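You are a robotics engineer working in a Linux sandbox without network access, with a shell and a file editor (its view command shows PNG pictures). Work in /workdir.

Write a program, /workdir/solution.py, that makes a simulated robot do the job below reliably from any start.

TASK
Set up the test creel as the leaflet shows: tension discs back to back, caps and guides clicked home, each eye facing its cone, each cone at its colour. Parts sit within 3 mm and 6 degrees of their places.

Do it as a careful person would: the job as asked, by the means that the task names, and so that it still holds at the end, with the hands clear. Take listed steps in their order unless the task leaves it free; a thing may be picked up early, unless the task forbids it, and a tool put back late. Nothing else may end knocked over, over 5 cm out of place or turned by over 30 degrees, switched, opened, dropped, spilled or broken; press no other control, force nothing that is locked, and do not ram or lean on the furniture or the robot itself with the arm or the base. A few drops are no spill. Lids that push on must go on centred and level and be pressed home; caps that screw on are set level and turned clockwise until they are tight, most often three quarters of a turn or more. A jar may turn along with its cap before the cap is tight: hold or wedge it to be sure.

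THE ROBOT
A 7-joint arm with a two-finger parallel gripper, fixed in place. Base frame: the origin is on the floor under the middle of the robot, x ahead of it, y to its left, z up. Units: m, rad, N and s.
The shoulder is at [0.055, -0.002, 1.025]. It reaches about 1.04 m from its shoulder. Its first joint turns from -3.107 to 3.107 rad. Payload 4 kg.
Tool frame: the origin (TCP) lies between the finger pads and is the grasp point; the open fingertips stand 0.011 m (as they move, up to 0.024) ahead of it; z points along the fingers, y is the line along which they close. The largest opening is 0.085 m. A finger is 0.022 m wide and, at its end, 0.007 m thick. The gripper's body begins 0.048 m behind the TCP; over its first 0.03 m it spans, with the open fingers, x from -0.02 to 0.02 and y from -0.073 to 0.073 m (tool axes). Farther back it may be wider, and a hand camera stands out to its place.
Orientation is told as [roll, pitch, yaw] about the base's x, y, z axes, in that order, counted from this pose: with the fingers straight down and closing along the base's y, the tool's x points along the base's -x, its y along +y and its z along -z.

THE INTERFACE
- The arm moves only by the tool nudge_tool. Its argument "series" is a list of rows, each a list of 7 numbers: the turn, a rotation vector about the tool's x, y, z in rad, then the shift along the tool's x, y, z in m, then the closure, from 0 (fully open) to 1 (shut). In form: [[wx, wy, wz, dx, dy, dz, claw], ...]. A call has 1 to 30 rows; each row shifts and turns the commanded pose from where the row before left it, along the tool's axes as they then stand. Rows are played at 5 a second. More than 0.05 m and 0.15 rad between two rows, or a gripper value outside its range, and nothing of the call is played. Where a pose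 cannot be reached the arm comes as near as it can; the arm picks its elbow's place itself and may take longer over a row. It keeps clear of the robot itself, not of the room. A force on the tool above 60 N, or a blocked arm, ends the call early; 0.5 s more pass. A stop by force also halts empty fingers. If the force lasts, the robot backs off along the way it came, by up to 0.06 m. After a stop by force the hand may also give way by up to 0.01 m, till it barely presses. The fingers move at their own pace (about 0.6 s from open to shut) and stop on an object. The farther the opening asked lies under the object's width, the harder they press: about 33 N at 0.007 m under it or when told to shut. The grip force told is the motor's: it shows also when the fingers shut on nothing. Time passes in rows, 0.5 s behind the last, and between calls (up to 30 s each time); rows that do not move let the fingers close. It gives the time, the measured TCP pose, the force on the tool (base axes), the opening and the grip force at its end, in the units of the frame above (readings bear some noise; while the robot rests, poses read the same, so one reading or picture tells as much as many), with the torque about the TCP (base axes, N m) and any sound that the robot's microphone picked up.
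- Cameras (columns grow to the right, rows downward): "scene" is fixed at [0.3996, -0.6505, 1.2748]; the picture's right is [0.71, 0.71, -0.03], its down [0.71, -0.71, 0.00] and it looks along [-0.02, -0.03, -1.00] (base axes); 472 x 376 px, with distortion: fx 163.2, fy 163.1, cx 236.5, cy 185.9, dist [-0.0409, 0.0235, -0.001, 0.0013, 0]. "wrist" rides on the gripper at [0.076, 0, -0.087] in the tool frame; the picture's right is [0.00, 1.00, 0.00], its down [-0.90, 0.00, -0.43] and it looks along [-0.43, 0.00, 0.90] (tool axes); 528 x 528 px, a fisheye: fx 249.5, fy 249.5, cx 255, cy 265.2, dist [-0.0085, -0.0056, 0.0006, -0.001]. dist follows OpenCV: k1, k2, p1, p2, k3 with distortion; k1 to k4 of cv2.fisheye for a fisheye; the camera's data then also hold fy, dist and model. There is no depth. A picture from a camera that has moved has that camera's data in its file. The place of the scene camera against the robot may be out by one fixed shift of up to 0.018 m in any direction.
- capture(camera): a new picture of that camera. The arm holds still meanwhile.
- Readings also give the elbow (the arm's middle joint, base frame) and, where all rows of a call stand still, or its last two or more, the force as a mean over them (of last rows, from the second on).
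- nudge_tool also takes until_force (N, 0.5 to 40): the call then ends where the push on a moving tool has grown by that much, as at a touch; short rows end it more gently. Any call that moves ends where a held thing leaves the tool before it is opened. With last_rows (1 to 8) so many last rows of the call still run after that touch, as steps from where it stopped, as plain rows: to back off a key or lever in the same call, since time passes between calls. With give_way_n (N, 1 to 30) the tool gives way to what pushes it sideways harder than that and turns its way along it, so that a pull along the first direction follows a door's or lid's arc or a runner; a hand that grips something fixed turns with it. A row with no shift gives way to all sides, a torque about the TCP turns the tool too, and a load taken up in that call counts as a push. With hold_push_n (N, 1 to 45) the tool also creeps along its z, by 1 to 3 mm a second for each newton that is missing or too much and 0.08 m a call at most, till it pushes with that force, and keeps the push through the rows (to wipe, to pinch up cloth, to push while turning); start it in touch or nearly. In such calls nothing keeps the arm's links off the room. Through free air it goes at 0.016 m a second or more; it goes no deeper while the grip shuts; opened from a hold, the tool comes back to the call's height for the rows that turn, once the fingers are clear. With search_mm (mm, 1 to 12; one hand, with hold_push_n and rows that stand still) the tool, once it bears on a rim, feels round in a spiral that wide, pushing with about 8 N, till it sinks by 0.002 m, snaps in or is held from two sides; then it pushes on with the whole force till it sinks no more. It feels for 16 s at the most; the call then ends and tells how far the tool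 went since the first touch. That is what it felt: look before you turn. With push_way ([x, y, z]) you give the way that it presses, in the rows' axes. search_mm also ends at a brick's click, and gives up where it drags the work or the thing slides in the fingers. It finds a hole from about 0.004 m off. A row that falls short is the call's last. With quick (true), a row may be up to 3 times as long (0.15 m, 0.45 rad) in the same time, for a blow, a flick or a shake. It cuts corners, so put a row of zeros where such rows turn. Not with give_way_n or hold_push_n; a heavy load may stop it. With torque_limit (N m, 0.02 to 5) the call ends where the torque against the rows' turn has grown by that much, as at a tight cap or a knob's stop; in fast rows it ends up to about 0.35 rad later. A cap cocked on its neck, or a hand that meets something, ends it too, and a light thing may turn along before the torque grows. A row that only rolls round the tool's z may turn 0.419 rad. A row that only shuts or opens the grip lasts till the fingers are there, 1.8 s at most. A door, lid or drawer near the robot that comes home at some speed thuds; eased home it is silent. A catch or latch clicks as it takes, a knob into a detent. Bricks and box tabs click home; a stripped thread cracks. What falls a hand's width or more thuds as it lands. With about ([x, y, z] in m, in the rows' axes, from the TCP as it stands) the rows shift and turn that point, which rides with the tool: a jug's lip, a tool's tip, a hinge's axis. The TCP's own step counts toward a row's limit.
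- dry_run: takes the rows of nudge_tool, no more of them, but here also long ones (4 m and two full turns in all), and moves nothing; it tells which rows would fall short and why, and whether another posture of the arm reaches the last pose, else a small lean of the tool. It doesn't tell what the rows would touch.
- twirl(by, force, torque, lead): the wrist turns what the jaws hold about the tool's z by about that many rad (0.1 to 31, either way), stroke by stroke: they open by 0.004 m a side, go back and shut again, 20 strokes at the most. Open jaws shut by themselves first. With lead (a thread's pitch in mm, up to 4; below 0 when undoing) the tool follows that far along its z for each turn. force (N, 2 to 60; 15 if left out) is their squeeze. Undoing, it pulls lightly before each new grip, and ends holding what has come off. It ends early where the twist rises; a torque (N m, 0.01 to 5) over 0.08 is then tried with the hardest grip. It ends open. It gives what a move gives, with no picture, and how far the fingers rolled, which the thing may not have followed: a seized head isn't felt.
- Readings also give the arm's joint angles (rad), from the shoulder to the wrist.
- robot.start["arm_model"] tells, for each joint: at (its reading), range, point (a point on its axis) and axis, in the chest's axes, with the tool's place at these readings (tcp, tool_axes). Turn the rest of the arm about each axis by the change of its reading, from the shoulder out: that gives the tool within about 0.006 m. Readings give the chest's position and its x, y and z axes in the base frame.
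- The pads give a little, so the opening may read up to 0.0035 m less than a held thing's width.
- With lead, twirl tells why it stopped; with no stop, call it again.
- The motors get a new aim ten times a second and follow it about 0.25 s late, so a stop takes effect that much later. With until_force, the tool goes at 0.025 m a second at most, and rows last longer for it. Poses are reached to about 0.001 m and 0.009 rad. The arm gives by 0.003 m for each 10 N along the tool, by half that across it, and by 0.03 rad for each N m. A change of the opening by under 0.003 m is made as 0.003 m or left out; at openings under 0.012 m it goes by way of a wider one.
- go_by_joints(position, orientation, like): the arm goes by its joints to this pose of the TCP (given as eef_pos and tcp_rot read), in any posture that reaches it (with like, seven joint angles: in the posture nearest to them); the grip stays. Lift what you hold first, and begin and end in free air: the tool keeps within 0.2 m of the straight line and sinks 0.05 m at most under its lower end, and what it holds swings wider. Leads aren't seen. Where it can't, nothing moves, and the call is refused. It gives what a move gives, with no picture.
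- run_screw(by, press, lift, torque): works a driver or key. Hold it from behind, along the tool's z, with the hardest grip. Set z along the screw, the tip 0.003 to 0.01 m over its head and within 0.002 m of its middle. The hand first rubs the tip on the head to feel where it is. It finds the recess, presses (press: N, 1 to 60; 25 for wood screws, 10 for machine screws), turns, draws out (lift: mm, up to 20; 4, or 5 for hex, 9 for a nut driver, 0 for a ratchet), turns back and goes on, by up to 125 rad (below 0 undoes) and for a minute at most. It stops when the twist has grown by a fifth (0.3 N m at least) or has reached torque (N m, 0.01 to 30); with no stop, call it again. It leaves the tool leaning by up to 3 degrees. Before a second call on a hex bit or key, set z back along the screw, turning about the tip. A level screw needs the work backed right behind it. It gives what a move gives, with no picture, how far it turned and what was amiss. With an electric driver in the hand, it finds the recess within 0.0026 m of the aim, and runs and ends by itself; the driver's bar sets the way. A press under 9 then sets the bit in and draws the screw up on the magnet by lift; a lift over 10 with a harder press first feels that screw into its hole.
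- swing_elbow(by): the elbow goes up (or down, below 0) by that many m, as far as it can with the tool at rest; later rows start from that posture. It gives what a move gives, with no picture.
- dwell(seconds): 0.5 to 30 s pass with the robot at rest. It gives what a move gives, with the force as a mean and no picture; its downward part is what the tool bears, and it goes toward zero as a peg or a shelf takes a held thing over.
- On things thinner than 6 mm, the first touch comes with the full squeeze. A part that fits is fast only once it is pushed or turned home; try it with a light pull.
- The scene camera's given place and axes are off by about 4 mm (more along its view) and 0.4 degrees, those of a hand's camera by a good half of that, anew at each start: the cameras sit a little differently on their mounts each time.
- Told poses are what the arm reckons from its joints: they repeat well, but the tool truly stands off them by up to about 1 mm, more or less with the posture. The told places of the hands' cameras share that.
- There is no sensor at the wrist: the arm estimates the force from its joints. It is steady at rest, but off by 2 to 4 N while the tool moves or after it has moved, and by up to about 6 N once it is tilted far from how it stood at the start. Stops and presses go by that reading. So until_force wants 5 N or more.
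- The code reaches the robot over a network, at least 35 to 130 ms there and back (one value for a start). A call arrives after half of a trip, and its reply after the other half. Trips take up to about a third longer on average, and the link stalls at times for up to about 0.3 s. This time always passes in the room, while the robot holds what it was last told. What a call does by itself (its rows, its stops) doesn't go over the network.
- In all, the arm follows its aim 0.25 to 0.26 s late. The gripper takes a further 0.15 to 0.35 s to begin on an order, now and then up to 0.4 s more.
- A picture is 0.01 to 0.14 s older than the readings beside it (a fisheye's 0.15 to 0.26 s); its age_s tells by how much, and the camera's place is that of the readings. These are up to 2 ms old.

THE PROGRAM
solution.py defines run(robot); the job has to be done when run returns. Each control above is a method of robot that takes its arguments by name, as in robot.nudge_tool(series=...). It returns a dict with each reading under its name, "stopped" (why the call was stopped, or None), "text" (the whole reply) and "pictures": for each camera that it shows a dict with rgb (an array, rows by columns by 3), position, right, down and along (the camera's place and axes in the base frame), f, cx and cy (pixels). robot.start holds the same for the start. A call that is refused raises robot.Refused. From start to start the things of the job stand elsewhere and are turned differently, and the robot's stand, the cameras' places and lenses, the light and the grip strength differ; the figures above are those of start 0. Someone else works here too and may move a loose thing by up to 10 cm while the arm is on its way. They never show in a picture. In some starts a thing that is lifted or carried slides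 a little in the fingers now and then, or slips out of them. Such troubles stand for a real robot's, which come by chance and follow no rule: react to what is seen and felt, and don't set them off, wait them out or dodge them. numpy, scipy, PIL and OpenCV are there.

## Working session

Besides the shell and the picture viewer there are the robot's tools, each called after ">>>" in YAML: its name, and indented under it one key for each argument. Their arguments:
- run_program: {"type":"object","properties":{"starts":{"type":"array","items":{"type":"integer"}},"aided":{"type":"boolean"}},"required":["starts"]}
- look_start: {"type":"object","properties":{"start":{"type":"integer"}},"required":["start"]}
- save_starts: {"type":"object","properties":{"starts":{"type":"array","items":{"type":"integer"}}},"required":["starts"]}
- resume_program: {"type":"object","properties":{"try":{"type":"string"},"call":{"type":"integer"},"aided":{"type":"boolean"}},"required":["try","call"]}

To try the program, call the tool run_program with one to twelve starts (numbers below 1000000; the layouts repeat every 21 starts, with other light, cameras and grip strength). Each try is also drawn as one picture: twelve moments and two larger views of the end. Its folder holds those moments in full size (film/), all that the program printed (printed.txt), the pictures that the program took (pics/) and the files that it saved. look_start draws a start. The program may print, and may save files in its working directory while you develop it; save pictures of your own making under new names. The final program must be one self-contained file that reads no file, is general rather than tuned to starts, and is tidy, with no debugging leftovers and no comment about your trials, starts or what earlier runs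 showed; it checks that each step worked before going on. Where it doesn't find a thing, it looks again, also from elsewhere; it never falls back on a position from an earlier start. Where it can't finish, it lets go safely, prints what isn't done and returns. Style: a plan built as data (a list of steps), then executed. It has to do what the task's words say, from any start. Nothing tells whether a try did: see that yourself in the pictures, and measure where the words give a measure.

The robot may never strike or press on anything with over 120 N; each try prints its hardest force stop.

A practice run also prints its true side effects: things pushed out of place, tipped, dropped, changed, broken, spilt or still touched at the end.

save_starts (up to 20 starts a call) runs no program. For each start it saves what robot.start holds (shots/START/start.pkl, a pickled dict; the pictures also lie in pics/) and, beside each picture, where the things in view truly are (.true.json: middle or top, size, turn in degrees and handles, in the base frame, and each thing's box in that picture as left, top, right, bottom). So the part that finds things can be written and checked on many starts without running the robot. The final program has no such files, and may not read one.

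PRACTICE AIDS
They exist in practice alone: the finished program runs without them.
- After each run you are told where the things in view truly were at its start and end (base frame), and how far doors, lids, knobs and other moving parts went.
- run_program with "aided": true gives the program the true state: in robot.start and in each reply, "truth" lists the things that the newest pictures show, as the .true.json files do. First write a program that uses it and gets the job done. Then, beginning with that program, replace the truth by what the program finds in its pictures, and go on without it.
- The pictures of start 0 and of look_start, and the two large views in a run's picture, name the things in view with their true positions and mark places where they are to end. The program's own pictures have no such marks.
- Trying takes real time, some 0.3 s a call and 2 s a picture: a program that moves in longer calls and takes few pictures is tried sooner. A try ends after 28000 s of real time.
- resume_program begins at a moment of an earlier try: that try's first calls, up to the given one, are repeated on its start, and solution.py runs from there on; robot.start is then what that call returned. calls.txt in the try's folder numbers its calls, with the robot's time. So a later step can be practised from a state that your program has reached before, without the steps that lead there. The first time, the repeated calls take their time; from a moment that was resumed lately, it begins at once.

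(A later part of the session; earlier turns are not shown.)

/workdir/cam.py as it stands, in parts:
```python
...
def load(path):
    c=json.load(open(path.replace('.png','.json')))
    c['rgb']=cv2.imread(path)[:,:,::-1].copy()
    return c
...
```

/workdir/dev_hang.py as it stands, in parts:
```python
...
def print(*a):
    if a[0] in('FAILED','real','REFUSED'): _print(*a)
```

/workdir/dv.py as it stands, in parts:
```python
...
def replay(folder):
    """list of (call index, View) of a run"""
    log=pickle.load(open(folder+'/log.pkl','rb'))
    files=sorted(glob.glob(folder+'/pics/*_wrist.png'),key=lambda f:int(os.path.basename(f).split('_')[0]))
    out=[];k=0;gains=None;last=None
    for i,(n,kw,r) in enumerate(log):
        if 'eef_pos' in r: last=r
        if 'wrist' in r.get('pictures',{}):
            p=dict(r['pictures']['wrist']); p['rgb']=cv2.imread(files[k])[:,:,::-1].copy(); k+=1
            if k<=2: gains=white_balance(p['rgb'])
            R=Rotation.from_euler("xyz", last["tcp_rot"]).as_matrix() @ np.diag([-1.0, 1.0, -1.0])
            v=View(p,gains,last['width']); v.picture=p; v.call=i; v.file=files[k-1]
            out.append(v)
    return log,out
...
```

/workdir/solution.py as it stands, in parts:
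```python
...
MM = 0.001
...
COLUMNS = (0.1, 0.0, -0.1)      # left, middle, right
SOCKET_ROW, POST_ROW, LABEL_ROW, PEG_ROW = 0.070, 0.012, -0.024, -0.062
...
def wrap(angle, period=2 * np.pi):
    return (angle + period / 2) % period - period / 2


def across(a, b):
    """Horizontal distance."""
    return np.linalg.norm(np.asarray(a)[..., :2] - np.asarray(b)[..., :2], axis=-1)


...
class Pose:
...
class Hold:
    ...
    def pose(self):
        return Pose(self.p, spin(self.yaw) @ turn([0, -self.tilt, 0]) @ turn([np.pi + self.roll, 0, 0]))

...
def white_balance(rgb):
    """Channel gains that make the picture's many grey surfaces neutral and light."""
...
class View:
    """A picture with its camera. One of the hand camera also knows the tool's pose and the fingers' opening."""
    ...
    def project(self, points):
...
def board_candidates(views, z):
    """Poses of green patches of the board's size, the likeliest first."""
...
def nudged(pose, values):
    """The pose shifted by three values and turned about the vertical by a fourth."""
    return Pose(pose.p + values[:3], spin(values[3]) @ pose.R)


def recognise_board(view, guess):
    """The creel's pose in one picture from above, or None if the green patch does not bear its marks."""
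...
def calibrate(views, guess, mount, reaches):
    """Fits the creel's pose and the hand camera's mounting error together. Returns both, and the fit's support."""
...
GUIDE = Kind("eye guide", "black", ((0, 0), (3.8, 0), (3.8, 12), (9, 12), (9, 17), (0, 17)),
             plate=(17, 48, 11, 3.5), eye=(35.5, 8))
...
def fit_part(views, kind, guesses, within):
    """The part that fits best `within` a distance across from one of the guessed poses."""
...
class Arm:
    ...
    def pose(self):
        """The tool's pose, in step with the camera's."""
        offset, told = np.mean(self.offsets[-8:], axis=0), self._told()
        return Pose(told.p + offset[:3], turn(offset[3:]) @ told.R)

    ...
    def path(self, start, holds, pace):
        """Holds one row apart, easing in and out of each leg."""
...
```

>>> run_program:
  starts: [21,28,29,30,31,32]

```text
start 21: the program ran to its end; ended at 722 s after 421 calls; force stops 0; side effects: none; picture: runs/023_start21/film.png
truly, at the start (base frame, m): tension disc middle [0.649, -0.127, 0.744], turned -124.0 degrees; tension disc middle [0.75, -0.273, 0.744], turned -154.0 degrees; tension weight middle [0.44, -0.236, 0.748], turned -168.0 degrees; pink sample cone middle [0.287, -0.615, 0.792], turned -34.0 degrees; tension disc middle [0.579, -0.138, 0.744], turned -124.0 degrees; tension disc middle [0.599, -0.23, 0.744], turned 33.0 degrees; tension weight middle [0.648, -0.058, 0.748], turned -58.0 degrees; teal sample cone middle [0.333, -0.769, 0.792], turned 169.0 degrees; tension disc middle [0.528, -0.279, 0.744], turned -165.0 degrees; tension disc middle [0.391, -0.31, 0.744], turned -19.0 degrees; tension weight middle [0.485, -0.19, 0.748], turned -97.0 degrees; yellow sample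 cone middle [0.394, -0.697, 0.792], turned 135.0 degrees; post cap middle [0.143, -0.496, 0.748], turned -50.0 degrees; eye guide middle [0.252, -0.463, 0.774], turned -118.0 degrees; post cap middle [0.109, -0.665, 0.748], turned -179.0 degrees; eye guide middle [0.223, -0.516, 0.774], turned -118.0 degrees
truly, at the end (base frame, m): tension disc middle [0.468, -0.469, 0.767], turned -161.0 degrees; tension disc middle [0.398, -0.54, 0.776], turned 170.0 degrees; tension weight middle [0.398, -0.539, 0.781], turned 157.0 degrees; pink sample cone middle [0.593, -0.451, 0.806], turned -24.0 degrees; tension disc middle [0.539, -0.398, 0.767], turned -139.0 degrees; tension disc middle [0.54, -0.398, 0.776], turned 16.0 degrees; tension weight middle [0.539, -0.398, 0.781], turned -91.0 degrees; teal sample cone middle [0.521, -0.522, 0.806], turned -169.0 degrees; tension disc middle [0.468, -0.469, 0.776], turned -35.0 degrees; tension weight middle [0.469, -0.469, 0.781], turned -120.0 degrees; yellow sample cone middle [0.45, -0.592, 0.806], turned 154.0 degrees; post cap middle [0.469, -0.469, 0.811], turned -45.0 degrees; eye guide middle [0.428, -0.428, 0.78], turned -135.0 degrees; post cap middle [0.539, -0.398, 0.811], turned -137.0 degrees; eye guide middle [0.498, -0.357, 0.78], turned -135.0 degrees; post cap middle [0.398, -0.54, 0.811], turned 159.0 degrees
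left lower disc: the tension disc no longer lies as it did
The creel is set up.

start 28: the program ran to its end; ended at 646 s after 367 calls; force stops 0; side effects: none; picture: runs/023_start28/film.png
truly, at the start (base frame, m): tension disc middle [0.399, 0.343, 0.744], turned -87.0 degrees; tension disc middle [0.679, 0.394, 0.744], turned -175.0 degrees; tension weight middle [0.4, 0.451, 0.748], turned -112.0 degrees; pink sample cone middle [0.74, -0.19, 0.792], turned -2.0 degrees; tension disc middle [0.535, 0.335, 0.744], turned -89.0 degrees; tension disc middle [0.584, 0.389, 0.744], turned 167.0 degrees; tension weight middle [0.712, 0.306, 0.748], turned 33.0 degrees; teal sample cone middle [0.657, -0.255, 0.792], turned -110.0 degrees; tension disc middle [0.404, 0.246, 0.744], turned -68.0 degrees; tension disc middle [0.656, 0.337, 0.744], turned -89.0 degrees; tension weight middle [0.716, 0.183, 0.748], turned 13.0 degrees; yellow sample cone middle [0.737, -0.078, 0.792], turned -99.0 degrees; post cap middle [0.387, -0.057, 0.748], turned -154.0 degrees; eye guide middle [0.534, -0.165, 0.774], turned -70.0 degrees; post cap middle [0.455, -0.151, 0.748], turned -153.0 degrees; eye guide middle [0.554, -0.221, 0.774], turned -70.0 degrees
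truly, at the end (base frame, m): tension disc middle [0.563, 0.201, 0.767], turned -101.0 degrees; tension disc middle [0.563, 0.001, 0.776], turned 142.0 degrees; tension weight middle [0.563, 0.2, 0.781], turned -146.0 degrees; pink sample cone middle [0.637, 0.201, 0.806], turned 52.0 degrees; tension disc middle [0.563, 0.2, 0.776], turned 162.0 degrees; tension weight middle [0.563, 0.1, 0.781], turned -17.0 degrees; teal sample cone middle [0.637, 0.101, 0.806], turned -57.0 degrees; tension disc middle [0.564, 0.1, 0.767], turned -92.0 degrees; tension disc middle [0.563, 0.1, 0.776], turned -128.0 degrees; tension weight middle [0.564, 0.0, 0.781], turned 37.0 degrees; yellow sample cone middle [0.637, 0.001, 0.806], turned -92.0 degrees; post cap middle [0.563, 0.1, 0.811], turned -132.0 degrees; eye guide middle [0.505, 0.0, 0.78], turned -88.0 degrees; post cap middle [0.563, 0.2, 0.811], turned -119.0 degrees; eye guide middle [0.505, 0.1, 0.78], turned -90.0 degrees; post cap middle [0.563, 0.0, 0.811], turned 1.0 degrees
The creel is set up.

start 29: the program ran to its end; ended at 832 s after 469 calls; force stops 0; side effects: none; picture: runs/023_start29/film.png
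truly, at the start (base frame, m): tension disc middle [0.677, -0.038, 0.744], turned -135.0 degrees; tension disc middle [0.705, -0.202, 0.744], turned -117.0 degrees; tension weight middle [0.59, 0.015, 0.748], turned -86.0 degrees; pink sample cone middle [0.389, -0.755, 0.792], turned -115.0 degrees; tension disc middle [0.739, -0.145, 0.744], turned -121.0 degrees; tension disc middle [0.615, -0.105, 0.744], turned 89.0 degrees; teal sample cone middle [0.14, -0.68, 0.792], turned 40.0 degrees; tension disc middle [0.558, -0.164, 0.744], turned -167.0 degrees; tension disc middle [0.605, -0.273, 0.744], turned -147.0 degrees; tension weight middle [0.669, -0.361, 0.748], turned -93.0 degrees; yellow sample cone middle [0.364, -0.655, 0.792], turned -58.0 degrees; post cap middle [0.23, -0.433, 0.748], turned 75.0 degrees; eye guide middle [0.296, -0.545, 0.774], turned -137.0 degrees; post cap middle [0.122, -0.561, 0.748], turned 91.0 degrees; eye guide middle [0.252, -0.586, 0.774], turned -137.0 degrees; post cap middle [0.195, -0.532, 0.748], turned 107.0 degrees
truly, at the end (base frame, m): tension disc middle [0.539, -0.327, 0.767], turned -166.0 degrees; tension disc middle [0.469, -0.398, 0.776], turned -152.0 degrees; tension weight middle [0.539, -0.327, 0.781], turned -151.0 degrees; pink sample cone middle [0.592, -0.38, 0.806], turned -104.0 degrees; tension disc middle [0.539, -0.328, 0.776], turned 66.0 degrees; tension weight middle [0.398, -0.469, 0.781], turned -66.0 degrees; teal sample cone middle [0.522, -0.45, 0.806], turned 59.0 degrees; tension disc middle [0.469, -0.399, 0.767], turned 168.0 degrees; tension disc middle [0.398, -0.469, 0.776], turned 119.0 degrees; tension weight middle [0.469, -0.399, 0.781], turned -153.0 degrees;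 yellow sample cone middle [0.451, -0.522, 0.806], turned -47.0 degrees; post cap middle [0.54, -0.327, 0.811], turned 109.0 degrees; eye guide middle [0.499, -0.286, 0.78], turned -135.0 degrees; post cap middle [0.398, -0.469, 0.811], turned 131.0 degrees; eye guide middle [0.428, -0.357, 0.78], turned -135.0 degrees; post cap middle [0.469, -0.398, 0.811], turned 129.0 degrees
left upper disc: the tension disc no longer lies as it did
right cap: the part slipped out of the fingers
The creel is set up.

start 30: the program ran to its end; ended at 683 s after 378 calls; force stops 0; side effects: none; picture: runs/023_start30/film.png
truly, at the start (base frame, m): tension disc middle [0.398, -0.133, 0.744], turned -136.0 degrees; tension disc middle [0.623, -0.293, 0.744], turned 84.0 degrees; tension weight middle [0.665, -0.231, 0.748], turned -99.0 degrees; pink sample cone middle [0.324, -0.755, 0.792], turned 8.0 degrees; tension disc middle [0.349, -0.184, 0.744], turned -136.0 degrees; tension disc middle [0.5, -0.236, 0.744], turned -164.0 degrees; tension weight middle [0.485, -0.054, 0.748], turned 14.0 degrees; teal sample cone middle [0.196, -0.813, 0.792], turned 82.0 degrees; tension disc middle [0.482, -0.156, 0.744], turned -109.0 degrees; tension disc middle [0.508, -0.324, 0.744], turned -140.0 degrees; tension weight middle [0.571, -0.25, 0.748], turned 72.0 degrees; yellow sample cone middle [0.283, -0.658, 0.792], turned -45.0 degrees; post cap middle [0.133, -0.464, 0.748], turned -172.0 degrees; eye guide middle [0.21, -0.586, 0.774], turned -128.0 degrees; post cap middle [0.095, -0.512, 0.748], turned -141.0 degrees; eye guide middle [0.174, -0.634, 0.774], turned -128.0 degrees
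truly, at the end (base frame, m): tension disc middle [0.362, -0.434, 0.776], turned 56.0 degrees; tension weight middle [0.292, -0.504, 0.781], turned -137.0 degrees; pink sample cone middle [0.485, -0.416, 0.806], turned 15.0 degrees; tension disc middle [0.433, -0.363, 0.776], turned 179.0 degrees; tension weight middle [0.433, -0.363, 0.781], turned -22.0 degrees; teal sample cone middle [0.415, -0.485, 0.806], turned 110.0 degrees; tension disc middle [0.433, -0.363, 0.767], turned -133.0 degrees; tension disc middle [0.293, -0.505, 0.776], turned 96.0 degrees; tension weight middle [0.362, -0.433, 0.781], turned 48.0 degrees; yellow sample cone middle [0.344, -0.557, 0.806], turned -36.0 degrees; post cap middle [0.292, -0.504, 0.811], turned -158.0 degrees; eye guide middle [0.392, -0.322, 0.78], turned -136.0 degrees; post cap middle [0.363, -0.434, 0.811], turned -91.0 degrees; eye guide middle [0.322, -0.393, 0.78], turned -135.0 degrees; post cap middle [0.433, -0.363, 0.811], turned -77.0 degrees; eye guide middle [0.251, -0.463, 0.78], turned -135.0 degrees
The creel is set up.

start 31: the program ran to its end; ended at 675 s after 395 calls; force stops 0; side effects: none; picture: runs/023_start31/film.png
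truly, at the start (base frame, m): tension disc middle [0.579, -0.067, 0.744], turned -164.0 degrees; tension disc middle [0.674, -0.1, 0.744], turned -125.0 degrees; tension weight middle [0.593, -0.432, 0.748], turned -160.0 degrees; pink sample cone middle [0.279, -0.709, 0.792], turned -138.0 degrees; tension disc middle [0.521, -0.118, 0.744], turned -143.0 degrees; tension disc middle [0.609, -0.259, 0.744], turned 101.0 degrees; tension weight middle [0.478, -0.073, 0.748], turned -12.0 degrees; teal sample cone middle [0.223, -0.782, 0.792], turned -22.0 degrees; tension disc middle [0.373, -0.204, 0.744], turned -102.0 degrees; tension disc middle [0.484, -0.236, 0.744], turned 11.0 degrees; tension weight middle [0.534, -0.29, 0.748], turned -72.0 degrees; yellow sample cone middle [0.444, -0.583, 0.792], turned -5.0 degrees; post cap middle [0.27, -0.344, 0.748], turned 23.0 degrees; eye guide middle [0.175, -0.496, 0.774], turned -105.0 degrees; post cap middle [0.063, -0.475, 0.748], turned -20.0 degrees; eye guide middle [0.16, -0.554, 0.774], turned -105.0 degrees
truly, at the end (base frame, m): tension disc middle [0.398, -0.399, 0.767], turned 154.0 degrees; tension disc middle [0.469, -0.327, 0.776], turned -156.0 degrees; tension weight middle [0.399, -0.398, 0.781], turned 176.0 degrees; pink sample cone middle [0.522, -0.379, 0.806], turned -126.0 degrees; tension disc middle [0.399, -0.398, 0.776], turned 75.0 degrees; tension weight middle [0.469, -0.327, 0.781], turned -38.0 degrees; teal sample cone middle [0.451, -0.451, 0.806], turned 19.0 degrees; tension disc middle [0.469, -0.327, 0.767], turned -108.0 degrees; tension disc middle [0.328, -0.469, 0.776], turned -111.0 degrees; tension weight middle [0.328, -0.469, 0.781], turned -178.0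 degrees; yellow sample cone middle [0.379, -0.521, 0.806], turned -7.0 degrees; post cap middle [0.398, -0.398, 0.811], turned 24.0 degrees; eye guide middle [0.428, -0.286, 0.78], turned -134.0 degrees; post cap middle [0.469, -0.327, 0.811], turned 35.0 degrees; eye guide middle [0.286, -0.428, 0.78], turned -135.0 degrees; post cap middle [0.327, -0.469, 0.811], turned 57.0 degrees
The creel is set up.

start 32: the program ran to its end; ended at 812 s after 475 calls; force stops 0; side effects: none; picture: runs/023_start32/film.png
truly, at the start (base frame, m): tension disc middle [0.574, 0.013, 0.744], turned -135.0 degrees; tension disc middle [0.742, -0.187, 0.744], turned -162.0 degrees; tension weight middle [0.423, -0.217, 0.748], turned 111.0 degrees; pink sample cone middle [0.337, -0.679, 0.792], turned -6.0 degrees; tension disc middle [0.484, -0.06, 0.744], turned -153.0 degrees; tension disc middle [0.629, -0.258, 0.744], turned -171.0 degrees; tension weight middle [0.68, -0.171, 0.748], turned 4.0 degrees; teal sample cone middle [0.285, -0.779, 0.792], turned 57.0 degrees; tension disc middle [0.491, -0.138, 0.744], turned -145.0 degrees; tension disc middle [0.569, -0.178, 0.744], turned 172.0 degrees; tension weight middle [0.653, -0.311, 0.748], turned -16.0 degrees; yellow sample cone middle [0.401, -0.626, 0.792], turned -125.0 degrees; post cap middle [0.201, -0.505, 0.748], turned -165.0 degrees; eye guide middle [0.247, -0.542, 0.774], turned -134.0 degrees; post cap middle [0.192, -0.387, 0.748], turned -104.0 degrees; eye guide middle [0.205, -0.586, 0.774], turned -134.0 degrees
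truly, at the end (base frame, m): tension disc middle [0.504, -0.293, 0.767], turned -171.0 degrees; tension disc middle [0.362, -0.433, 0.776], turned 158.0 degrees; tension weight middle [0.362, -0.434, 0.781], turned 99.0 degrees; pink sample cone middle [0.556, -0.345, 0.806], turned 7.0 degrees; tension disc middle [0.433, -0.363, 0.767], turned 171.0 degrees; tension disc middle [0.433, -0.362, 0.776], turned 170.0 degrees; tension weight middle [0.505, -0.292, 0.781], turned -12.0 degrees; teal sample cone middle [0.485, -0.416, 0.806], turned 77.0 degrees; tension disc middle [0.505, -0.292, 0.776], turned 158.0 degrees; tension weight middle [0.434, -0.362, 0.781], turned -18.0 degrees; yellow sample cone middle [0.415, -0.487, 0.806], turned -87.0 degrees; post cap middle [0.363, -0.434, 0.811], turned -162.0 degrees; eye guide middle [0.463, -0.251, 0.78], turned -136.0 degrees; post cap middle [0.504, -0.292, 0.811], turned -69.0 degrees; eye guide middle [0.392, -0.322, 0.78], turned -135.0 degrees; post cap middle [0.433, -0.363, 0.811], turned 137.0 degrees
middle lower disc: the tension disc no longer lies as it did
right weight: the part slipped out of the fingers
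right weight: the fingers did not close on the part
The creel is set up.
```

```bash
cd /workdir; md5sum solution.py; ls runs/023_start32 runs/023_start32/film; grep -c snap runs/023_*/calls.txt; tail -2 runs/023_start32/calls.txt
```

```text
6c12ec528d4864a70a2d964e7a23972a  solution.py
runs/023_start32:
calls.txt
film
film.png
pics
printed.txt
solution.py

runs/023_start32/film:
00_0s.png
01_30s.png
02_54s.png
03_116s.png
04_151s.png
05_189s.png
06_248s.png
07_310s.png
08_388s.png
09_546s.png
10_678s.png
11_812s.png
runs/023_start21/calls.txt:0
runs/023_start28/calls.txt:0
runs/023_start29/calls.txt:0
runs/023_start30/calls.txt:0
runs/023_start31/calls.txt:0
runs/023_start32/calls.txt:0
474 811.6 s nudge_tool
475 812.4 s nudge_tool
```

View /workdir/runs/023_start32/film.png

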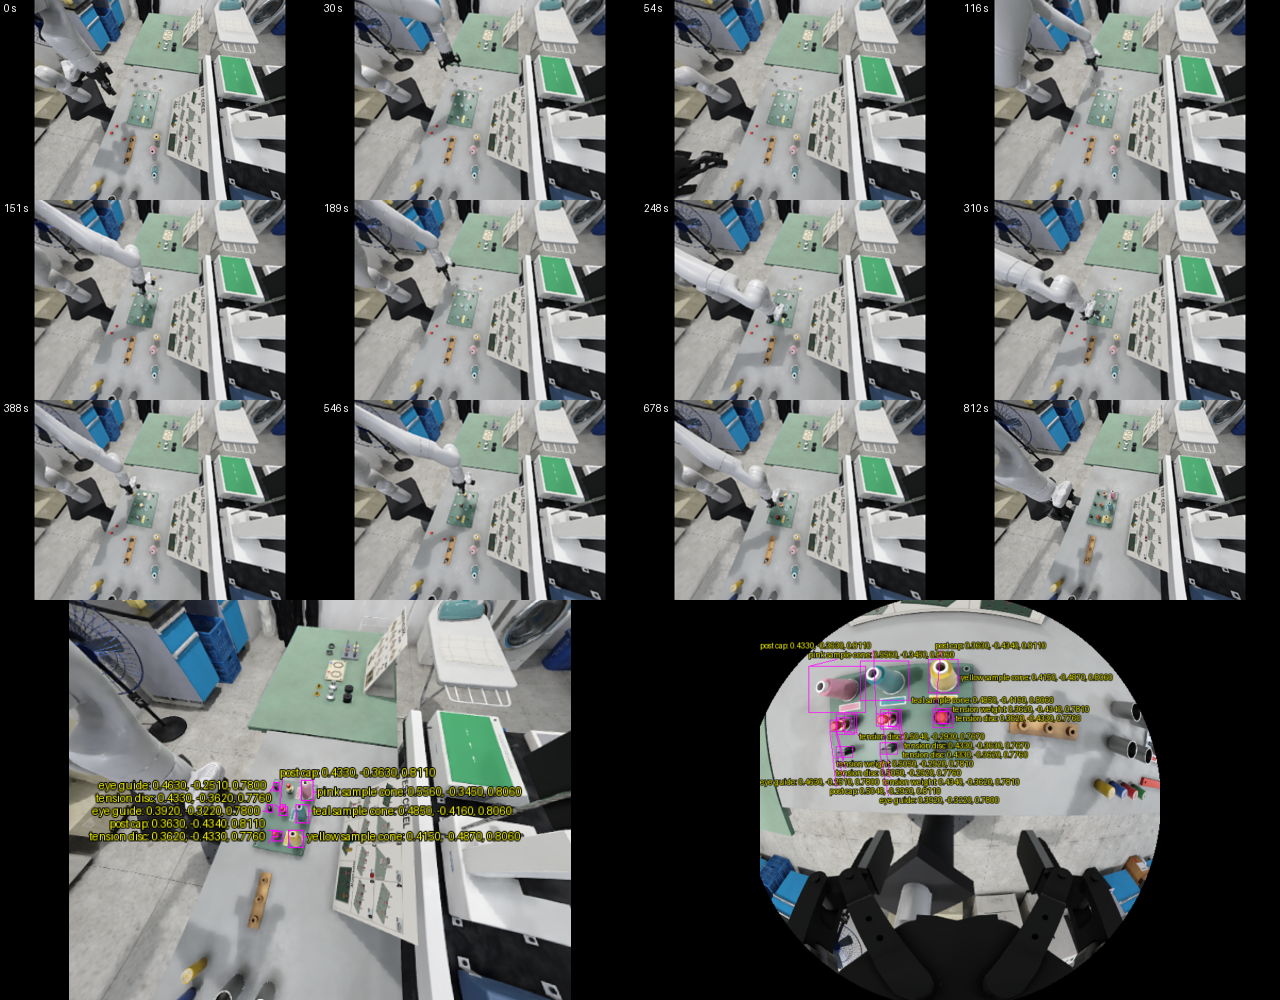

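>>> run_program:
  starts: [33,34,35,36,37,38]

```text
start 33: the program ran to its end; ended at 738 s after 424 calls; force stops 0; side effects: none; picture: runs/024_start33/film.png
truly, at the start (base frame, m): tension disc middle [0.612, -0.11, 0.744], turned -115.0 degrees; tension disc middle [0.671, -0.136, 0.744], turned -148.0 degrees; tension weight middle [0.615, -0.186, 0.748], turned 36.0 degrees; pink sample cone middle [0.29, -0.688, 0.792], turned -42.0 degrees; tension disc middle [0.531, -0.105, 0.744], turned -131.0 degrees; tension disc middle [0.656, -0.381, 0.744], turned -56.0 degrees; tension weight middle [0.458, -0.173, 0.748], turned -112.0 degrees; teal sample cone middle [0.438, -0.779, 0.792], turned -144.0 degrees; tension disc middle [0.541, -0.199, 0.744], turned -156.0 degrees; tension disc middle [0.633, -0.284, 0.744], turned 139.0 degrees; tension weight middle [0.71, -0.289, 0.748], turned 176.0 degrees; yellow sample cone middle [0.383, -0.699, 0.792], turned -150.0 degrees; post cap middle [0.116, -0.615, 0.748], turned 115.0 degrees; eye guide middle [0.244, -0.576, 0.774], turned -124.0 degrees; post cap middle [0.126, -0.528, 0.748], turned 72.0 degrees; eye guide middle [0.211, -0.626, 0.774], turned -124.0 degrees
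truly, at the end (base frame, m): tension disc middle [0.434, -0.433, 0.776], turned 156.0 degrees; tension weight middle [0.504, -0.362, 0.781], turned 15.0 degrees; pink sample cone middle [0.556, -0.414, 0.806], turned -30.0 degrees; tension disc middle [0.433, -0.434, 0.767], turned -168.0 degrees; tension disc middle [0.363, -0.504, 0.776], turned -94.0 degrees; tension weight middle [0.434, -0.434, 0.781], turned -141.0 degrees; teal sample cone middle [0.486, -0.486, 0.806], turned -168.0 degrees; tension disc middle [0.504, -0.363, 0.767], turned -173.0 degrees; tension disc middle [0.503, -0.363, 0.776], turned 117.0 degrees; tension weight middle [0.363, -0.504, 0.781], turned 152.0 degrees; yellow sample cone middle [0.415, -0.556, 0.806], turned -152.0 degrees; post cap middle [0.433, -0.434, 0.811], turned 124.0 degrees; eye guide middle [0.463, -0.322, 0.78], turned -135.0 degrees; post cap middle [0.504, -0.363, 0.811], turned 107.0 degrees; eye guide middle [0.392, -0.393, 0.78], turned -135.0 degrees; post cap middle [0.363, -0.504, 0.811], turned -5.0 degrees
left weight: the tension weight no longer lies as it did
The creel is set up.

start 34: the program ran to its end; ended at 893 s after 493 calls; force stops 0; side effects: none; picture: runs/024_start34/film.png
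truly, at the start (base frame, m): tension disc middle [0.588, -0.032, 0.744], turned -130.0 degrees; tension disc middle [0.636, -0.082, 0.744], turned 12.0 degrees; tension weight middle [0.506, -0.241, 0.748], turned -46.0 degrees; pink sample cone middle [0.312, -0.763, 0.792], turned -143.0 degrees; tension disc middle [0.529, -0.127, 0.744], turned -117.0 degrees; tension disc middle [0.585, -0.34, 0.744], turned -144.0 degrees; tension weight middle [0.491, -0.499, 0.748], turned -96.0 degrees; teal sample cone middle [0.1, -0.711, 0.792], turned 40.0 degrees; tension disc middle [0.423, -0.199, 0.744], turned -142.0 degrees; tension disc middle [0.553, -0.204, 0.744], turned -124.0 degrees; tension weight middle [0.564, -0.504, 0.748], turned 144.0 degrees; yellow sample cone middle [0.447, -0.547, 0.792], turned 130.0 degrees; post cap middle [0.247, -0.481, 0.748], turned -158.0 degrees; eye guide middle [0.184, -0.527, 0.774], turned -112.0 degrees; post cap middle [0.131, -0.466, 0.748], turned -106.0 degrees; eye guide middle [0.161, -0.583, 0.774], turned -112.0 degrees
truly, at the end (base frame, m): tension disc middle [0.397, -0.398, 0.767], turned -176.0 degrees; tension disc middle [0.468, -0.327, 0.776], turned -18.0 degrees; tension weight middle [0.469, -0.328, 0.781], turned -111.0 degrees; pink sample cone middle [0.521, -0.38, 0.806], turned -120.0 degrees; tension disc middle [0.469, -0.328, 0.767], turned -140.0 degrees; tension disc middle [0.328, -0.469, 0.776], turned 119.0 degrees; tension weight middle [0.328, -0.469, 0.781], turned -91.0 degrees; teal sample cone middle [0.451, -0.451, 0.806], turned 88.0 degrees; tension disc middle [0.399, -0.399, 0.776], turned -151.0 degrees; tension weight middle [0.398, -0.398, 0.781], turned 132.0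 degrees; yellow sample cone middle [0.38, -0.522, 0.806], turned 125.0 degrees; post cap middle [0.327, -0.469, 0.811], turned -141.0 degrees; eye guide middle [0.428, -0.286, 0.78], turned -135.0 degrees; post cap middle [0.469, -0.327, 0.811], turned -63.0 degrees; eye guide middle [0.357, -0.357, 0.78], turned -135.0 degrees; post cap middle [0.398, -0.398, 0.812], turned -152.0 degrees
right guide: the fingers did not close on the part
The creel is set up.

start 35: the program ran to its end; ended at 694 s after 406 calls; force stops 0; side effects: none; picture: runs/024_start35/film.png
truly, at the start (base frame, m): tension disc middle [0.642, -0.088, 0.744], turned -137.0 degrees; tension disc middle [0.715, -0.268, 0.744], turned -108.0 degrees; tension weight middle [0.417, -0.244, 0.748], turned -47.0 degrees; pink sample cone middle [0.463, -0.715, 0.792], turned -135.0 degrees; tension disc middle [0.525, -0.094, 0.744], turned -143.0 degrees; tension disc middle [0.609, -0.337, 0.744], turned -150.0 degrees; tension weight middle [0.633, -0.029, 0.748], turned 75.0 degrees; teal sample cone middle [0.291, -0.864, 0.792], turned 30.0 degrees; tension disc middle [0.555, -0.212, 0.744], turned -121.0 degrees; tension disc middle [0.565, -0.303, 0.744], turned 48.0 degrees; tension weight middle [0.494, -0.244, 0.748], turned -58.0 degrees; yellow sample cone middle [0.369, -0.639, 0.792], turned -68.0 degrees; post cap middle [0.259, -0.349, 0.748], turned 134.0 degrees; eye guide middle [0.271, -0.69, 0.774], turned -169.0 degrees; post cap middle [0.191, -0.517, 0.748], turned -50.0 degrees; eye guide middle [0.212, -0.701, 0.774], turned -169.0 degrees
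truly, at the end (base frame, m): tension disc middle [0.504, -0.362, 0.776], turned -125.0 degrees; tension weight middle [0.433, -0.434, 0.781], turned -60.0 degrees; pink sample cone middle [0.556, -0.415, 0.806], turned -145.0 degrees; tension disc middle [0.504, -0.363, 0.767], turned -171.0 degrees; tension disc middle [0.433, -0.433, 0.776], turned 152.0 degrees; tension weight middle [0.505, -0.363, 0.781], turned 33.0 degrees; teal sample cone middle [0.485, -0.485, 0.806], turned 57.0 degrees; tension disc middle [0.434, -0.434, 0.767], turned -150.0 degrees; tension disc middle [0.363, -0.504, 0.776], turned -40.0 degrees; tension weight middle [0.363, -0.505, 0.781], turned -24.0 degrees; yellow sample cone middle [0.415, -0.558, 0.806], turned -60.0 degrees; post cap middle [0.363, -0.504, 0.811], turned 131.0 degrees; eye guide middle [0.392, -0.393, 0.78], turned -135.0 degrees; post cap middle [0.433, -0.434, 0.811], turned -15.0 degrees; eye guide middle [0.322, -0.463, 0.78], turned -137.0 degrees; post cap middle [0.504, -0.363, 0.811], turned 105.0 degrees
middle lower disc: the tension disc no longer lies as it did
The creel is set up.

start 36: the program ran to its end; ended at 828 s after 479 calls; force stops 0; side effects: none; picture: runs/024_start36/film.png
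truly, at the start (base frame, m): tension disc middle [0.585, -0.067, 0.744], turned -113.0 degrees; tension disc middle [0.637, -0.27, 0.744], turned -153.0 degrees; tension weight middle [0.45, -0.244, 0.748], turned 26.0 degrees; pink sample cone middle [0.356, -0.788, 0.792], turned 31.0 degrees; tension disc middle [0.525, -0.122, 0.744], turned -144.0 degrees; tension disc middle [0.72, -0.285, 0.744], turned -167.0 degrees; tension weight middle [0.614, -0.452, 0.748], turned -48.0 degrees; teal sample cone middle [0.297, -0.718, 0.792], turned -125.0 degrees; tension disc middle [0.583, -0.313, 0.744], turned -146.0 degrees; tension disc middle [0.551, -0.253, 0.744], turned 38.0 degrees; tension weight middle [0.723, -0.407, 0.748], turned -52.0 degrees; yellow sample cone middle [0.461, -0.601, 0.792], turned 153.0 degrees; post cap middle [0.221, -0.495, 0.748], turned -108.0 degrees; eye guide middle [0.282, -0.561, 0.774], turned -143.0 degrees; post cap middle [0.125, -0.507, 0.748], turned 56.0 degrees; eye guide middle [0.234, -0.597, 0.774], turned -143.0 degrees
truly, at the end (base frame, m): tension disc middle [0.504, -0.363, 0.767], turned -144.0 degrees; tension disc middle [0.504, -0.363, 0.776], turned -166.0 degrees; tension weight middle [0.504, -0.363, 0.781], turned 35.0 degrees; pink sample cone middle [0.556, -0.416, 0.806], turned 55.0 degrees; tension disc middle [0.434, -0.434, 0.767], turned -177.0 degrees; tension disc middle [0.363, -0.504, 0.776], turned 158.0 degrees; tension weight middle [0.434, -0.434, 0.781], turned -53.0 degrees; teal sample cone middle [0.487, -0.485, 0.806], turned -113.0 degrees; tension disc middle [0.433, -0.433, 0.776], turned 16.0 degrees; tension weight middle [0.363, -0.504, 0.781], turned -80.0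 degrees; yellow sample cone middle [0.416, -0.556, 0.806], turned 153.0 degrees; post cap middle [0.433, -0.434, 0.811], turned -85.0 degrees; eye guide middle [0.463, -0.322, 0.78], turned -135.0 degrees; post cap middle [0.504, -0.363, 0.811], turned 105.0 degrees; eye guide middle [0.392, -0.393, 0.78], turned -135.0 degrees; post cap middle [0.363, -0.504, 0.811], turned -168.0 degrees
right lower disc: the tension disc no longer lies as it did
left weight: the tension weight no longer lies as it did
The creel is set up.

start 37: the program ran to its end; ended at 939 s after 541 calls; force stops 0; side effects: none; picture: runs/024_start37/film.png
truly, at the start (base frame, m): tension disc middle [0.626, -0.123, 0.744], turned -137.0 degrees; tension disc middle [0.569, -0.304, 0.744], turned -137.0 degrees; tension weight middle [0.689, -0.317, 0.748], turned 150.0 degrees; pink sample cone middle [0.189, -0.716, 0.792], turned -59.0 degrees; tension disc middle [0.45, -0.095, 0.744], turned -148.0 degrees; tension disc middle [0.467, -0.291, 0.744], turned -63.0 degrees; tension weight middle [0.458, -0.541, 0.748], turned 30.0 degrees; teal sample cone middle [0.232, -0.83, 0.792], turned -64.0 degrees; tension disc middle [0.408, -0.21, 0.744], turned -141.0 degrees; tension disc middle [0.42, -0.242, 0.744], turned -2.0 degrees; tension weight middle [0.553, -0.427, 0.748], turned 17.0 degrees; yellow sample cone middle [0.383, -0.615, 0.792], turned 104.0 degrees; post cap middle [0.215, -0.539, 0.748], turned 69.0 degrees; eye guide middle [0.122, -0.565, 0.774], turned -118.0 degrees; post cap middle [0.049, -0.489, 0.748], turned -6.0 degrees; eye guide middle [0.094, -0.618, 0.774], turned -118.0 degrees
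truly, at the end (base frame, m): tension disc middle [0.433, -0.362, 0.767], turned -168.0 degrees; tension disc middle [0.434, -0.363, 0.776], turned -148.0 degrees; tension weight middle [0.434, -0.363, 0.781], turned 139.0 degrees; pink sample cone middle [0.486, -0.415, 0.806], turned -33.0 degrees; tension disc middle [0.292, -0.505, 0.776], turned 178.0 degrees; tension weight middle [0.362, -0.433, 0.781], turned 17.0 degrees; teal sample cone middle [0.415, -0.486, 0.806], turned -39.0 degrees; tension disc middle [0.363, -0.434, 0.776], turned 37.0 degrees; tension weight middle [0.292, -0.505, 0.781], turned -144.0 degrees; yellow sample cone middle [0.345, -0.556, 0.806], turned 103.0 degrees; post cap middle [0.292, -0.504, 0.811], turned 169.0 degrees; eye guide middle [0.392, -0.322, 0.78], turned -134.0 degrees; post cap middle [0.433, -0.363, 0.811], turned 33.0 degrees; eye guide middle [0.322, -0.393, 0.78], turned -135.0 degrees; post cap middle [0.363, -0.434, 0.811], turned 50.0 degrees; eye guide middle [0.251, -0.463, 0.78], turned -135.0 degrees
right weight: the part slipped out of the fingers
middle cap: the part slipped out of the fingers
The creel is set up.

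start 38: the program ran to its end; ended at 702 s after 404 calls; force stops 0; side effects: none; picture: runs/024_start38/film.png
truly, at the start (base frame, m): tension disc middle [0.572, -0.12, 0.744], turned -120.0 degrees; tension disc middle [0.798, -0.158, 0.744], turned 21.0 degrees; tension weight middle [0.644, -0.062, 0.748], turned -136.0 degrees; pink sample cone middle [0.462, -0.845, 0.792], turned 78.0 degrees; tension disc middle [0.68, -0.112, 0.744], turned -107.0 degrees; tension disc middle [0.723, -0.336, 0.744], turned 130.0 degrees; tension weight middle [0.665, -0.301, 0.748], turned -140.0 degrees; teal sample cone middle [0.343, -0.678, 0.792], turned -126.0 degrees; tension disc middle [0.508, -0.281, 0.744], turned -153.0 degrees; tension disc middle [0.582, -0.262, 0.744], turned 47.0 degrees; tension weight middle [0.632, -0.235, 0.748], turned 171.0 degrees; yellow sample cone middle [0.414, -0.599, 0.792], turned 134.0 degrees; post cap middle [0.268, -0.482, 0.748], turned -12.0 degrees; eye guide middle [0.33, -0.562, 0.774], turned -126.0 degrees; post cap middle [0.245, -0.526, 0.748], turned 139.0 degrees; eye guide middle [0.294, -0.611, 0.774], turned -126.0 degrees
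truly, at the end (base frame, m): tension disc middle [0.575, -0.363, 0.767], turned -142.0 degrees; tension disc middle [0.504, -0.434, 0.776], turned -11.0 degrees; tension weight middle [0.575, -0.363, 0.781], turned -173.0 degrees; pink sample cone middle [0.628, -0.415, 0.806], turned 67.0 degrees; tension disc middle [0.504, -0.434, 0.767], turned -121.0 degrees; tension disc middle [0.434, -0.504, 0.776], turned 139.0 degrees; tension weight middle [0.434, -0.504, 0.781], turned -175.0 degrees; teal sample cone middle [0.556, -0.486, 0.806], turned -113.0 degrees; tension disc middle [0.575, -0.363, 0.776], turned 26.0 degrees; tension weight middle [0.504, -0.434, 0.781], turned 146.0 degrees; yellow sample cone middle [0.486, -0.557, 0.806], turned 141.0 degrees; post cap middle [0.433, -0.504, 0.811], turned 5.0 degrees; eye guide middle [0.534, -0.322, 0.78], turned -135.0 degrees; post cap middle [0.504, -0.434, 0.811], turned 172.0 degrees; eye guide middle [0.392, -0.463, 0.78], turned -136.0 degrees; post cap middle [0.575, -0.363, 0.811], turned 100.0 degrees
left upper disc: the tension disc no longer lies as it did
The creel is set up.
```

```bash
cd /workdir; md5sum solution.py; cat > t27.py <<'EOF'
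import glob,json,os,cv2,numpy as np
from solution import *
tiles=[]
for f in sorted(glob.glob('runs/023_*')+glob.glob('runs/024_*')):
    files=sorted(glob.glob(f+'/pics/*_wrist.png'),key=lambda s:int(os.path.basename(s).split('_')[0]))
    def pic(s):
        p=json.load(open(s[:-4]+'.json')); p['rgb']=cv2.imread(s)[:,:,::-1].copy(); return p
    g=white_balance(pic(files[1])['rgb']); vs=[View(pic(s),g,0.085) for s in files[1:31]]
    B,m=next(filter(None,(recognise_board(vs[0],c) for c in board_candidates(vs[:1],.754)))),np.zeros(6)
    for n in (2,3,4): B,m,su=calibrate(vs[:n],B,m,(9,5,2.5,1.5))
    end=[View(pic(s),g,0.085,m) for s in files[-5:]]; o=[]
    for x in COLUMNS:
        seat=B@Pose(np.array([x,SOCKET_ROW,.002]))
        p=fit_part(end,GUIDE,[nudged(seat,[0,0,0,y]) for y in np.radians(np.arange(-75,91,15))],2*MM)
        o.append('%.1fmm z%+.1f %+.1f° s%.2f'%(1e3*across(p.pose.p,seat.p),1e3*(p.pose.p[2]-seat.p[2]),np.degrees(wrap(p.pose.yaw-B.yaw,np.pi)),p.score))
    print(f[-7:],' | '.join(o))
    v=end[1]; px=v.project(B(np.array([[x,y,z] for x in(-.14,.14) for y,z in((.1,0),(-.07,.11))]))); c=px.mean(0).astype(int)
    t=cv2.resize(cv2.getRectSubPix(v.raw,(360,270),(float(c[0]),float(c[1]))),(480,360),interpolation=cv2.INTER_CUBIC)
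    cv2.putText(t,f[-7:],(5,18),0,.6,(255,255,0),2); tiles.append(t)
cv2.imwrite('ends.png',np.vstack([np.hstack(tiles[i:i+4]) for i in (0,4,8)])[:,:,::-1])
EOF
python t27.py; tail -130 runs/024_start34/calls.txt | awk '{printf "%s:%s:%s ",$1,$2,substr($4,1,3)}'
```

```text
6c12ec528d4864a70a2d964e7a23972a  solution.py
start21 0.2mm z-0.1 +1.1° s0.50 | 0.1mm z+0.2 +0.3° s0.63 | 0.3mm z+0.2 +0.5° s0.57
start28 0.5mm z+0.1 +1.4° s0.55 | 0.4mm z+0.0 +0.1° s0.60 | 0.4mm z-0.2 +1.4° s0.59
start29 0.1mm z-0.0 +0.4° s0.48 | 0.3mm z+0.1 +0.6° s0.62 | 0.4mm z+0.0 +0.3° s0.56
start30 0.6mm z-0.9 -0.1° s0.52 | 0.3mm z-0.3 -1.0° s0.61 | 0.1mm z-0.0 -1.5° s0.60
start31 0.4mm z+0.2 +1.3° s0.54 | 0.3mm z-0.0 -0.5° s0.63 | 0.1mm z-0.0 -0.5° s0.60
start32 0.3mm z+0.1 -0.3° s0.52 | 0.2mm z-0.0 +0.1° s0.62 | 0.2mm z+0.2 -0.2° s0.52
start33 0.4mm z-0.4 +0.0° s0.58 | 0.1mm z+0.1 +0.3° s0.65 | 0.1mm z+0.2 -0.7° s0.61
start34 0.2mm z-0.3 +0.5° s0.53 | 0.1mm z+0.1 -0.3° s0.60 | 0.1mm z+0.6 -0.2° s0.56
start35 0.3mm z-0.0 +0.4° s0.52 | 0.2mm z+0.1 -0.0° s0.66 | 0.2mm z+0.6 -1.5° s0.60
start36 0.5mm z-0.1 +0.6° s0.49 | 0.2mm z+0.1 -0.1° s0.66 | 0.5mm z+0.4 -0.2° s0.59
start37 0.3mm z-0.1 +2.1° s0.54 | 0.2mm z+0.1 -0.4° s0.63 | 0.3mm z+0.4 -0.5° s0.57
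start38 0.5mm z-0.5 +0.6° s0.55 | 0.1mm z-0.3 -0.3° s0.64 | 0.3mm z-0.5 -1.3° s0.59
364:634.7:nud 365:634.8:cap 366:636.9:nud 367:637.0:cap 368:638.9:nud 369:639.0:cap 370:640.9:nud 371:641.0:cap 372:643.0:nud 373:643.2:cap 374:658.2:nud 375:661.4:nud 376:661.5:cap 377:665.2:nud 378:665.4:cap 379:669.0:nud 380:669.2:cap 381:671.5:nud 382:671.6:cap 383:675.0:nud 384:675.1:cap 385:694.3:nud 386:698.7:nud 387:698.9:cap 388:700.9:nud 389:701.1:cap 390:702.9:nud 391:703.0:cap 392:704.9:nud 393:705.0:cap 394:707.1:nud 395:707.2:cap 396:730.2:nud 397:734.1:nud 398:734.2:cap 399:736.3:nud 400:736.5:cap 401:738.4:nud 402:738.5:cap 403:740.3:nud 404:740.5:cap 405:742.5:nud 406:742.7:cap 407:752.4:nud 408:752.5:cap 409:753.5:nud 410:754.6:nud 411:755.6:nud 412:757.8:nud 413:759.0:nud 414:760.4:nud 415:760.5:cap 416:766.2:nud 417:767.2:nud 418:769.7:nud 419:770.7:nud 420:773.0:nud 421:773.8:nud 422:775.1:nud 423:777.1:nud 424:777.2:cap 425:778.7:nud 426:780.7:nud 427:783.2:nud 428:784.0:nud 429:785.1:nud 430:786.3:nud 431:786.4:cap 432:790.0:nud 433:790.1:cap 434:791.2:nud 435:793.8:nud 436:795.5:nud 437:797.0:nud 438:797.1:cap 439:801.0:nud 440:802.1:nud 441:803.1:nud 442:804.1:nud 443:806.8:nud 444:809.6:nud 445:810.7:nud 446:812.9:nud 447:813.1:cap 448:816.9:nud 449:817.1:cap 450:818.1:nud 451:820.8:nud 452:822.5:nud 453:825.8:nud 454:825.9:cap 455:832.6:nud 456:833.8:nud 457:834.9:nud 458:837.5:nud 459:840.3:nud 460:841.5:nud 461:843.8:nud 462:844.0:cap 463:847.9:nud 464:848.1:cap 465:849.1:nud 466:850.2:nud 467:851.2:nud 468:853.8:nud 469:855.8:nud 470:857.9:nud 471:858.0:cap 472:864.4:nud 473:865.4:nud 474:866.4:nud 475:867.5:nud 476:870.1:nud 477:872.9:nud 478:874.1:nud 479:876.4:nud 480:876.7:cap 481:877.6:nud 482:880.6:nud 483:880.8:cap 484:883.0:nud 485:883.2:cap 486:885.2:nud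 487:885.4:cap 488:887.4:nud 489:887.5:cap 490:890.0:nud 491:890.1:cap 492:892.5:nud 493:893.4:nud 
```

View /workdir/ends.png

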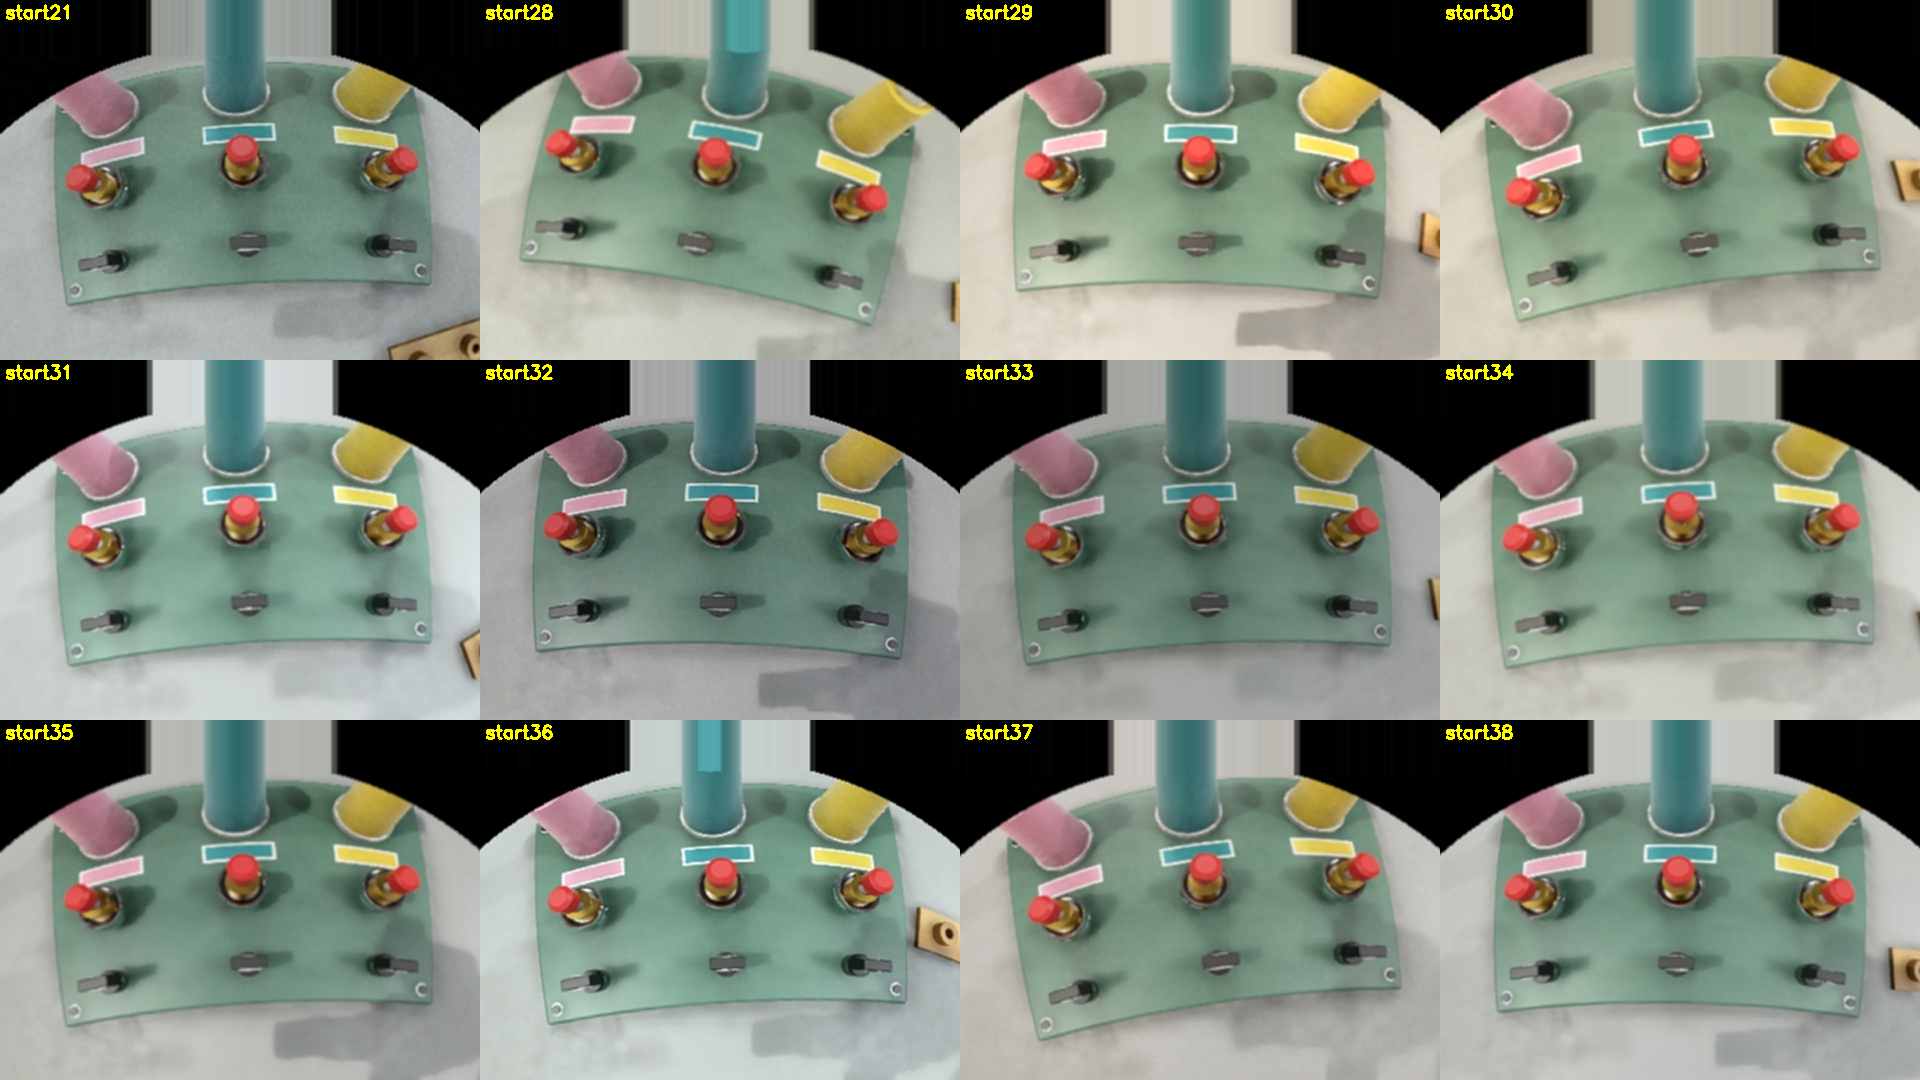

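```bash
cd /workdir && sed -n '335,364p' runs/024_start34/calls.txt | awk '{printf "%s:%s:%s ",$1,$2,substr($4,1,3)}'; cat > t28.py <<'EOF'
import glob,os,cv2,numpy as np,sys
f=sys.argv[1]
files=sorted(glob.glob(f+'/pics/*_wrist.png'),key=lambda s:int(os.path.basename(s).split('_')[0]))
caps=[int(l.split()[0]) for l in open(f+'/calls.txt') if 'capture' in l]
print(len(files),len(caps))
M=dict(zip(caps,files[1:])); a,b=int(sys.argv[2]),int(sys.argv[3])
sel=[c for c in caps if a<=c<=b]+[int(x) for x in sys.argv[4:]]
T=[]
for c in sel[-8:]:
    t=cv2.resize(cv2.imread(M[c]),(440,440)); cv2.putText(t,str(c),(5,20),0,.7,(0,255,255),2); T.append(t)
T+= [T[0]*0]*(8-len(T))
cv2.imwrite('grip34.png',np.vstack([np.hstack(T[:4]),np.hstack(T[4:])]))
EOF
python t28.py runs/024_start34 345 367 402 408
```

```text
335:590.2:nud 336:591.2:nud 337:592.2:nud 338:593.3:nud 339:595.7:nud 340:596.5:nud 341:598.9:nud 342:599.7:nud 343:600.9:nud 344:603.0:nud 345:603.1:cap 346:608.6:nud 347:608.7:cap 348:609.8:nud 349:611.9:nud 350:613.3:nud 351:614.5:nud 352:616.1:nud 353:618.6:nud 354:618.7:cap 355:620.9:nud 356:621.1:cap 357:623.2:nud 358:623.3:cap 359:625.6:nud 360:625.8:cap 361:628.5:nud 362:628.6:cap 363:630.2:nud 364:634.7:nud 127 126
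```

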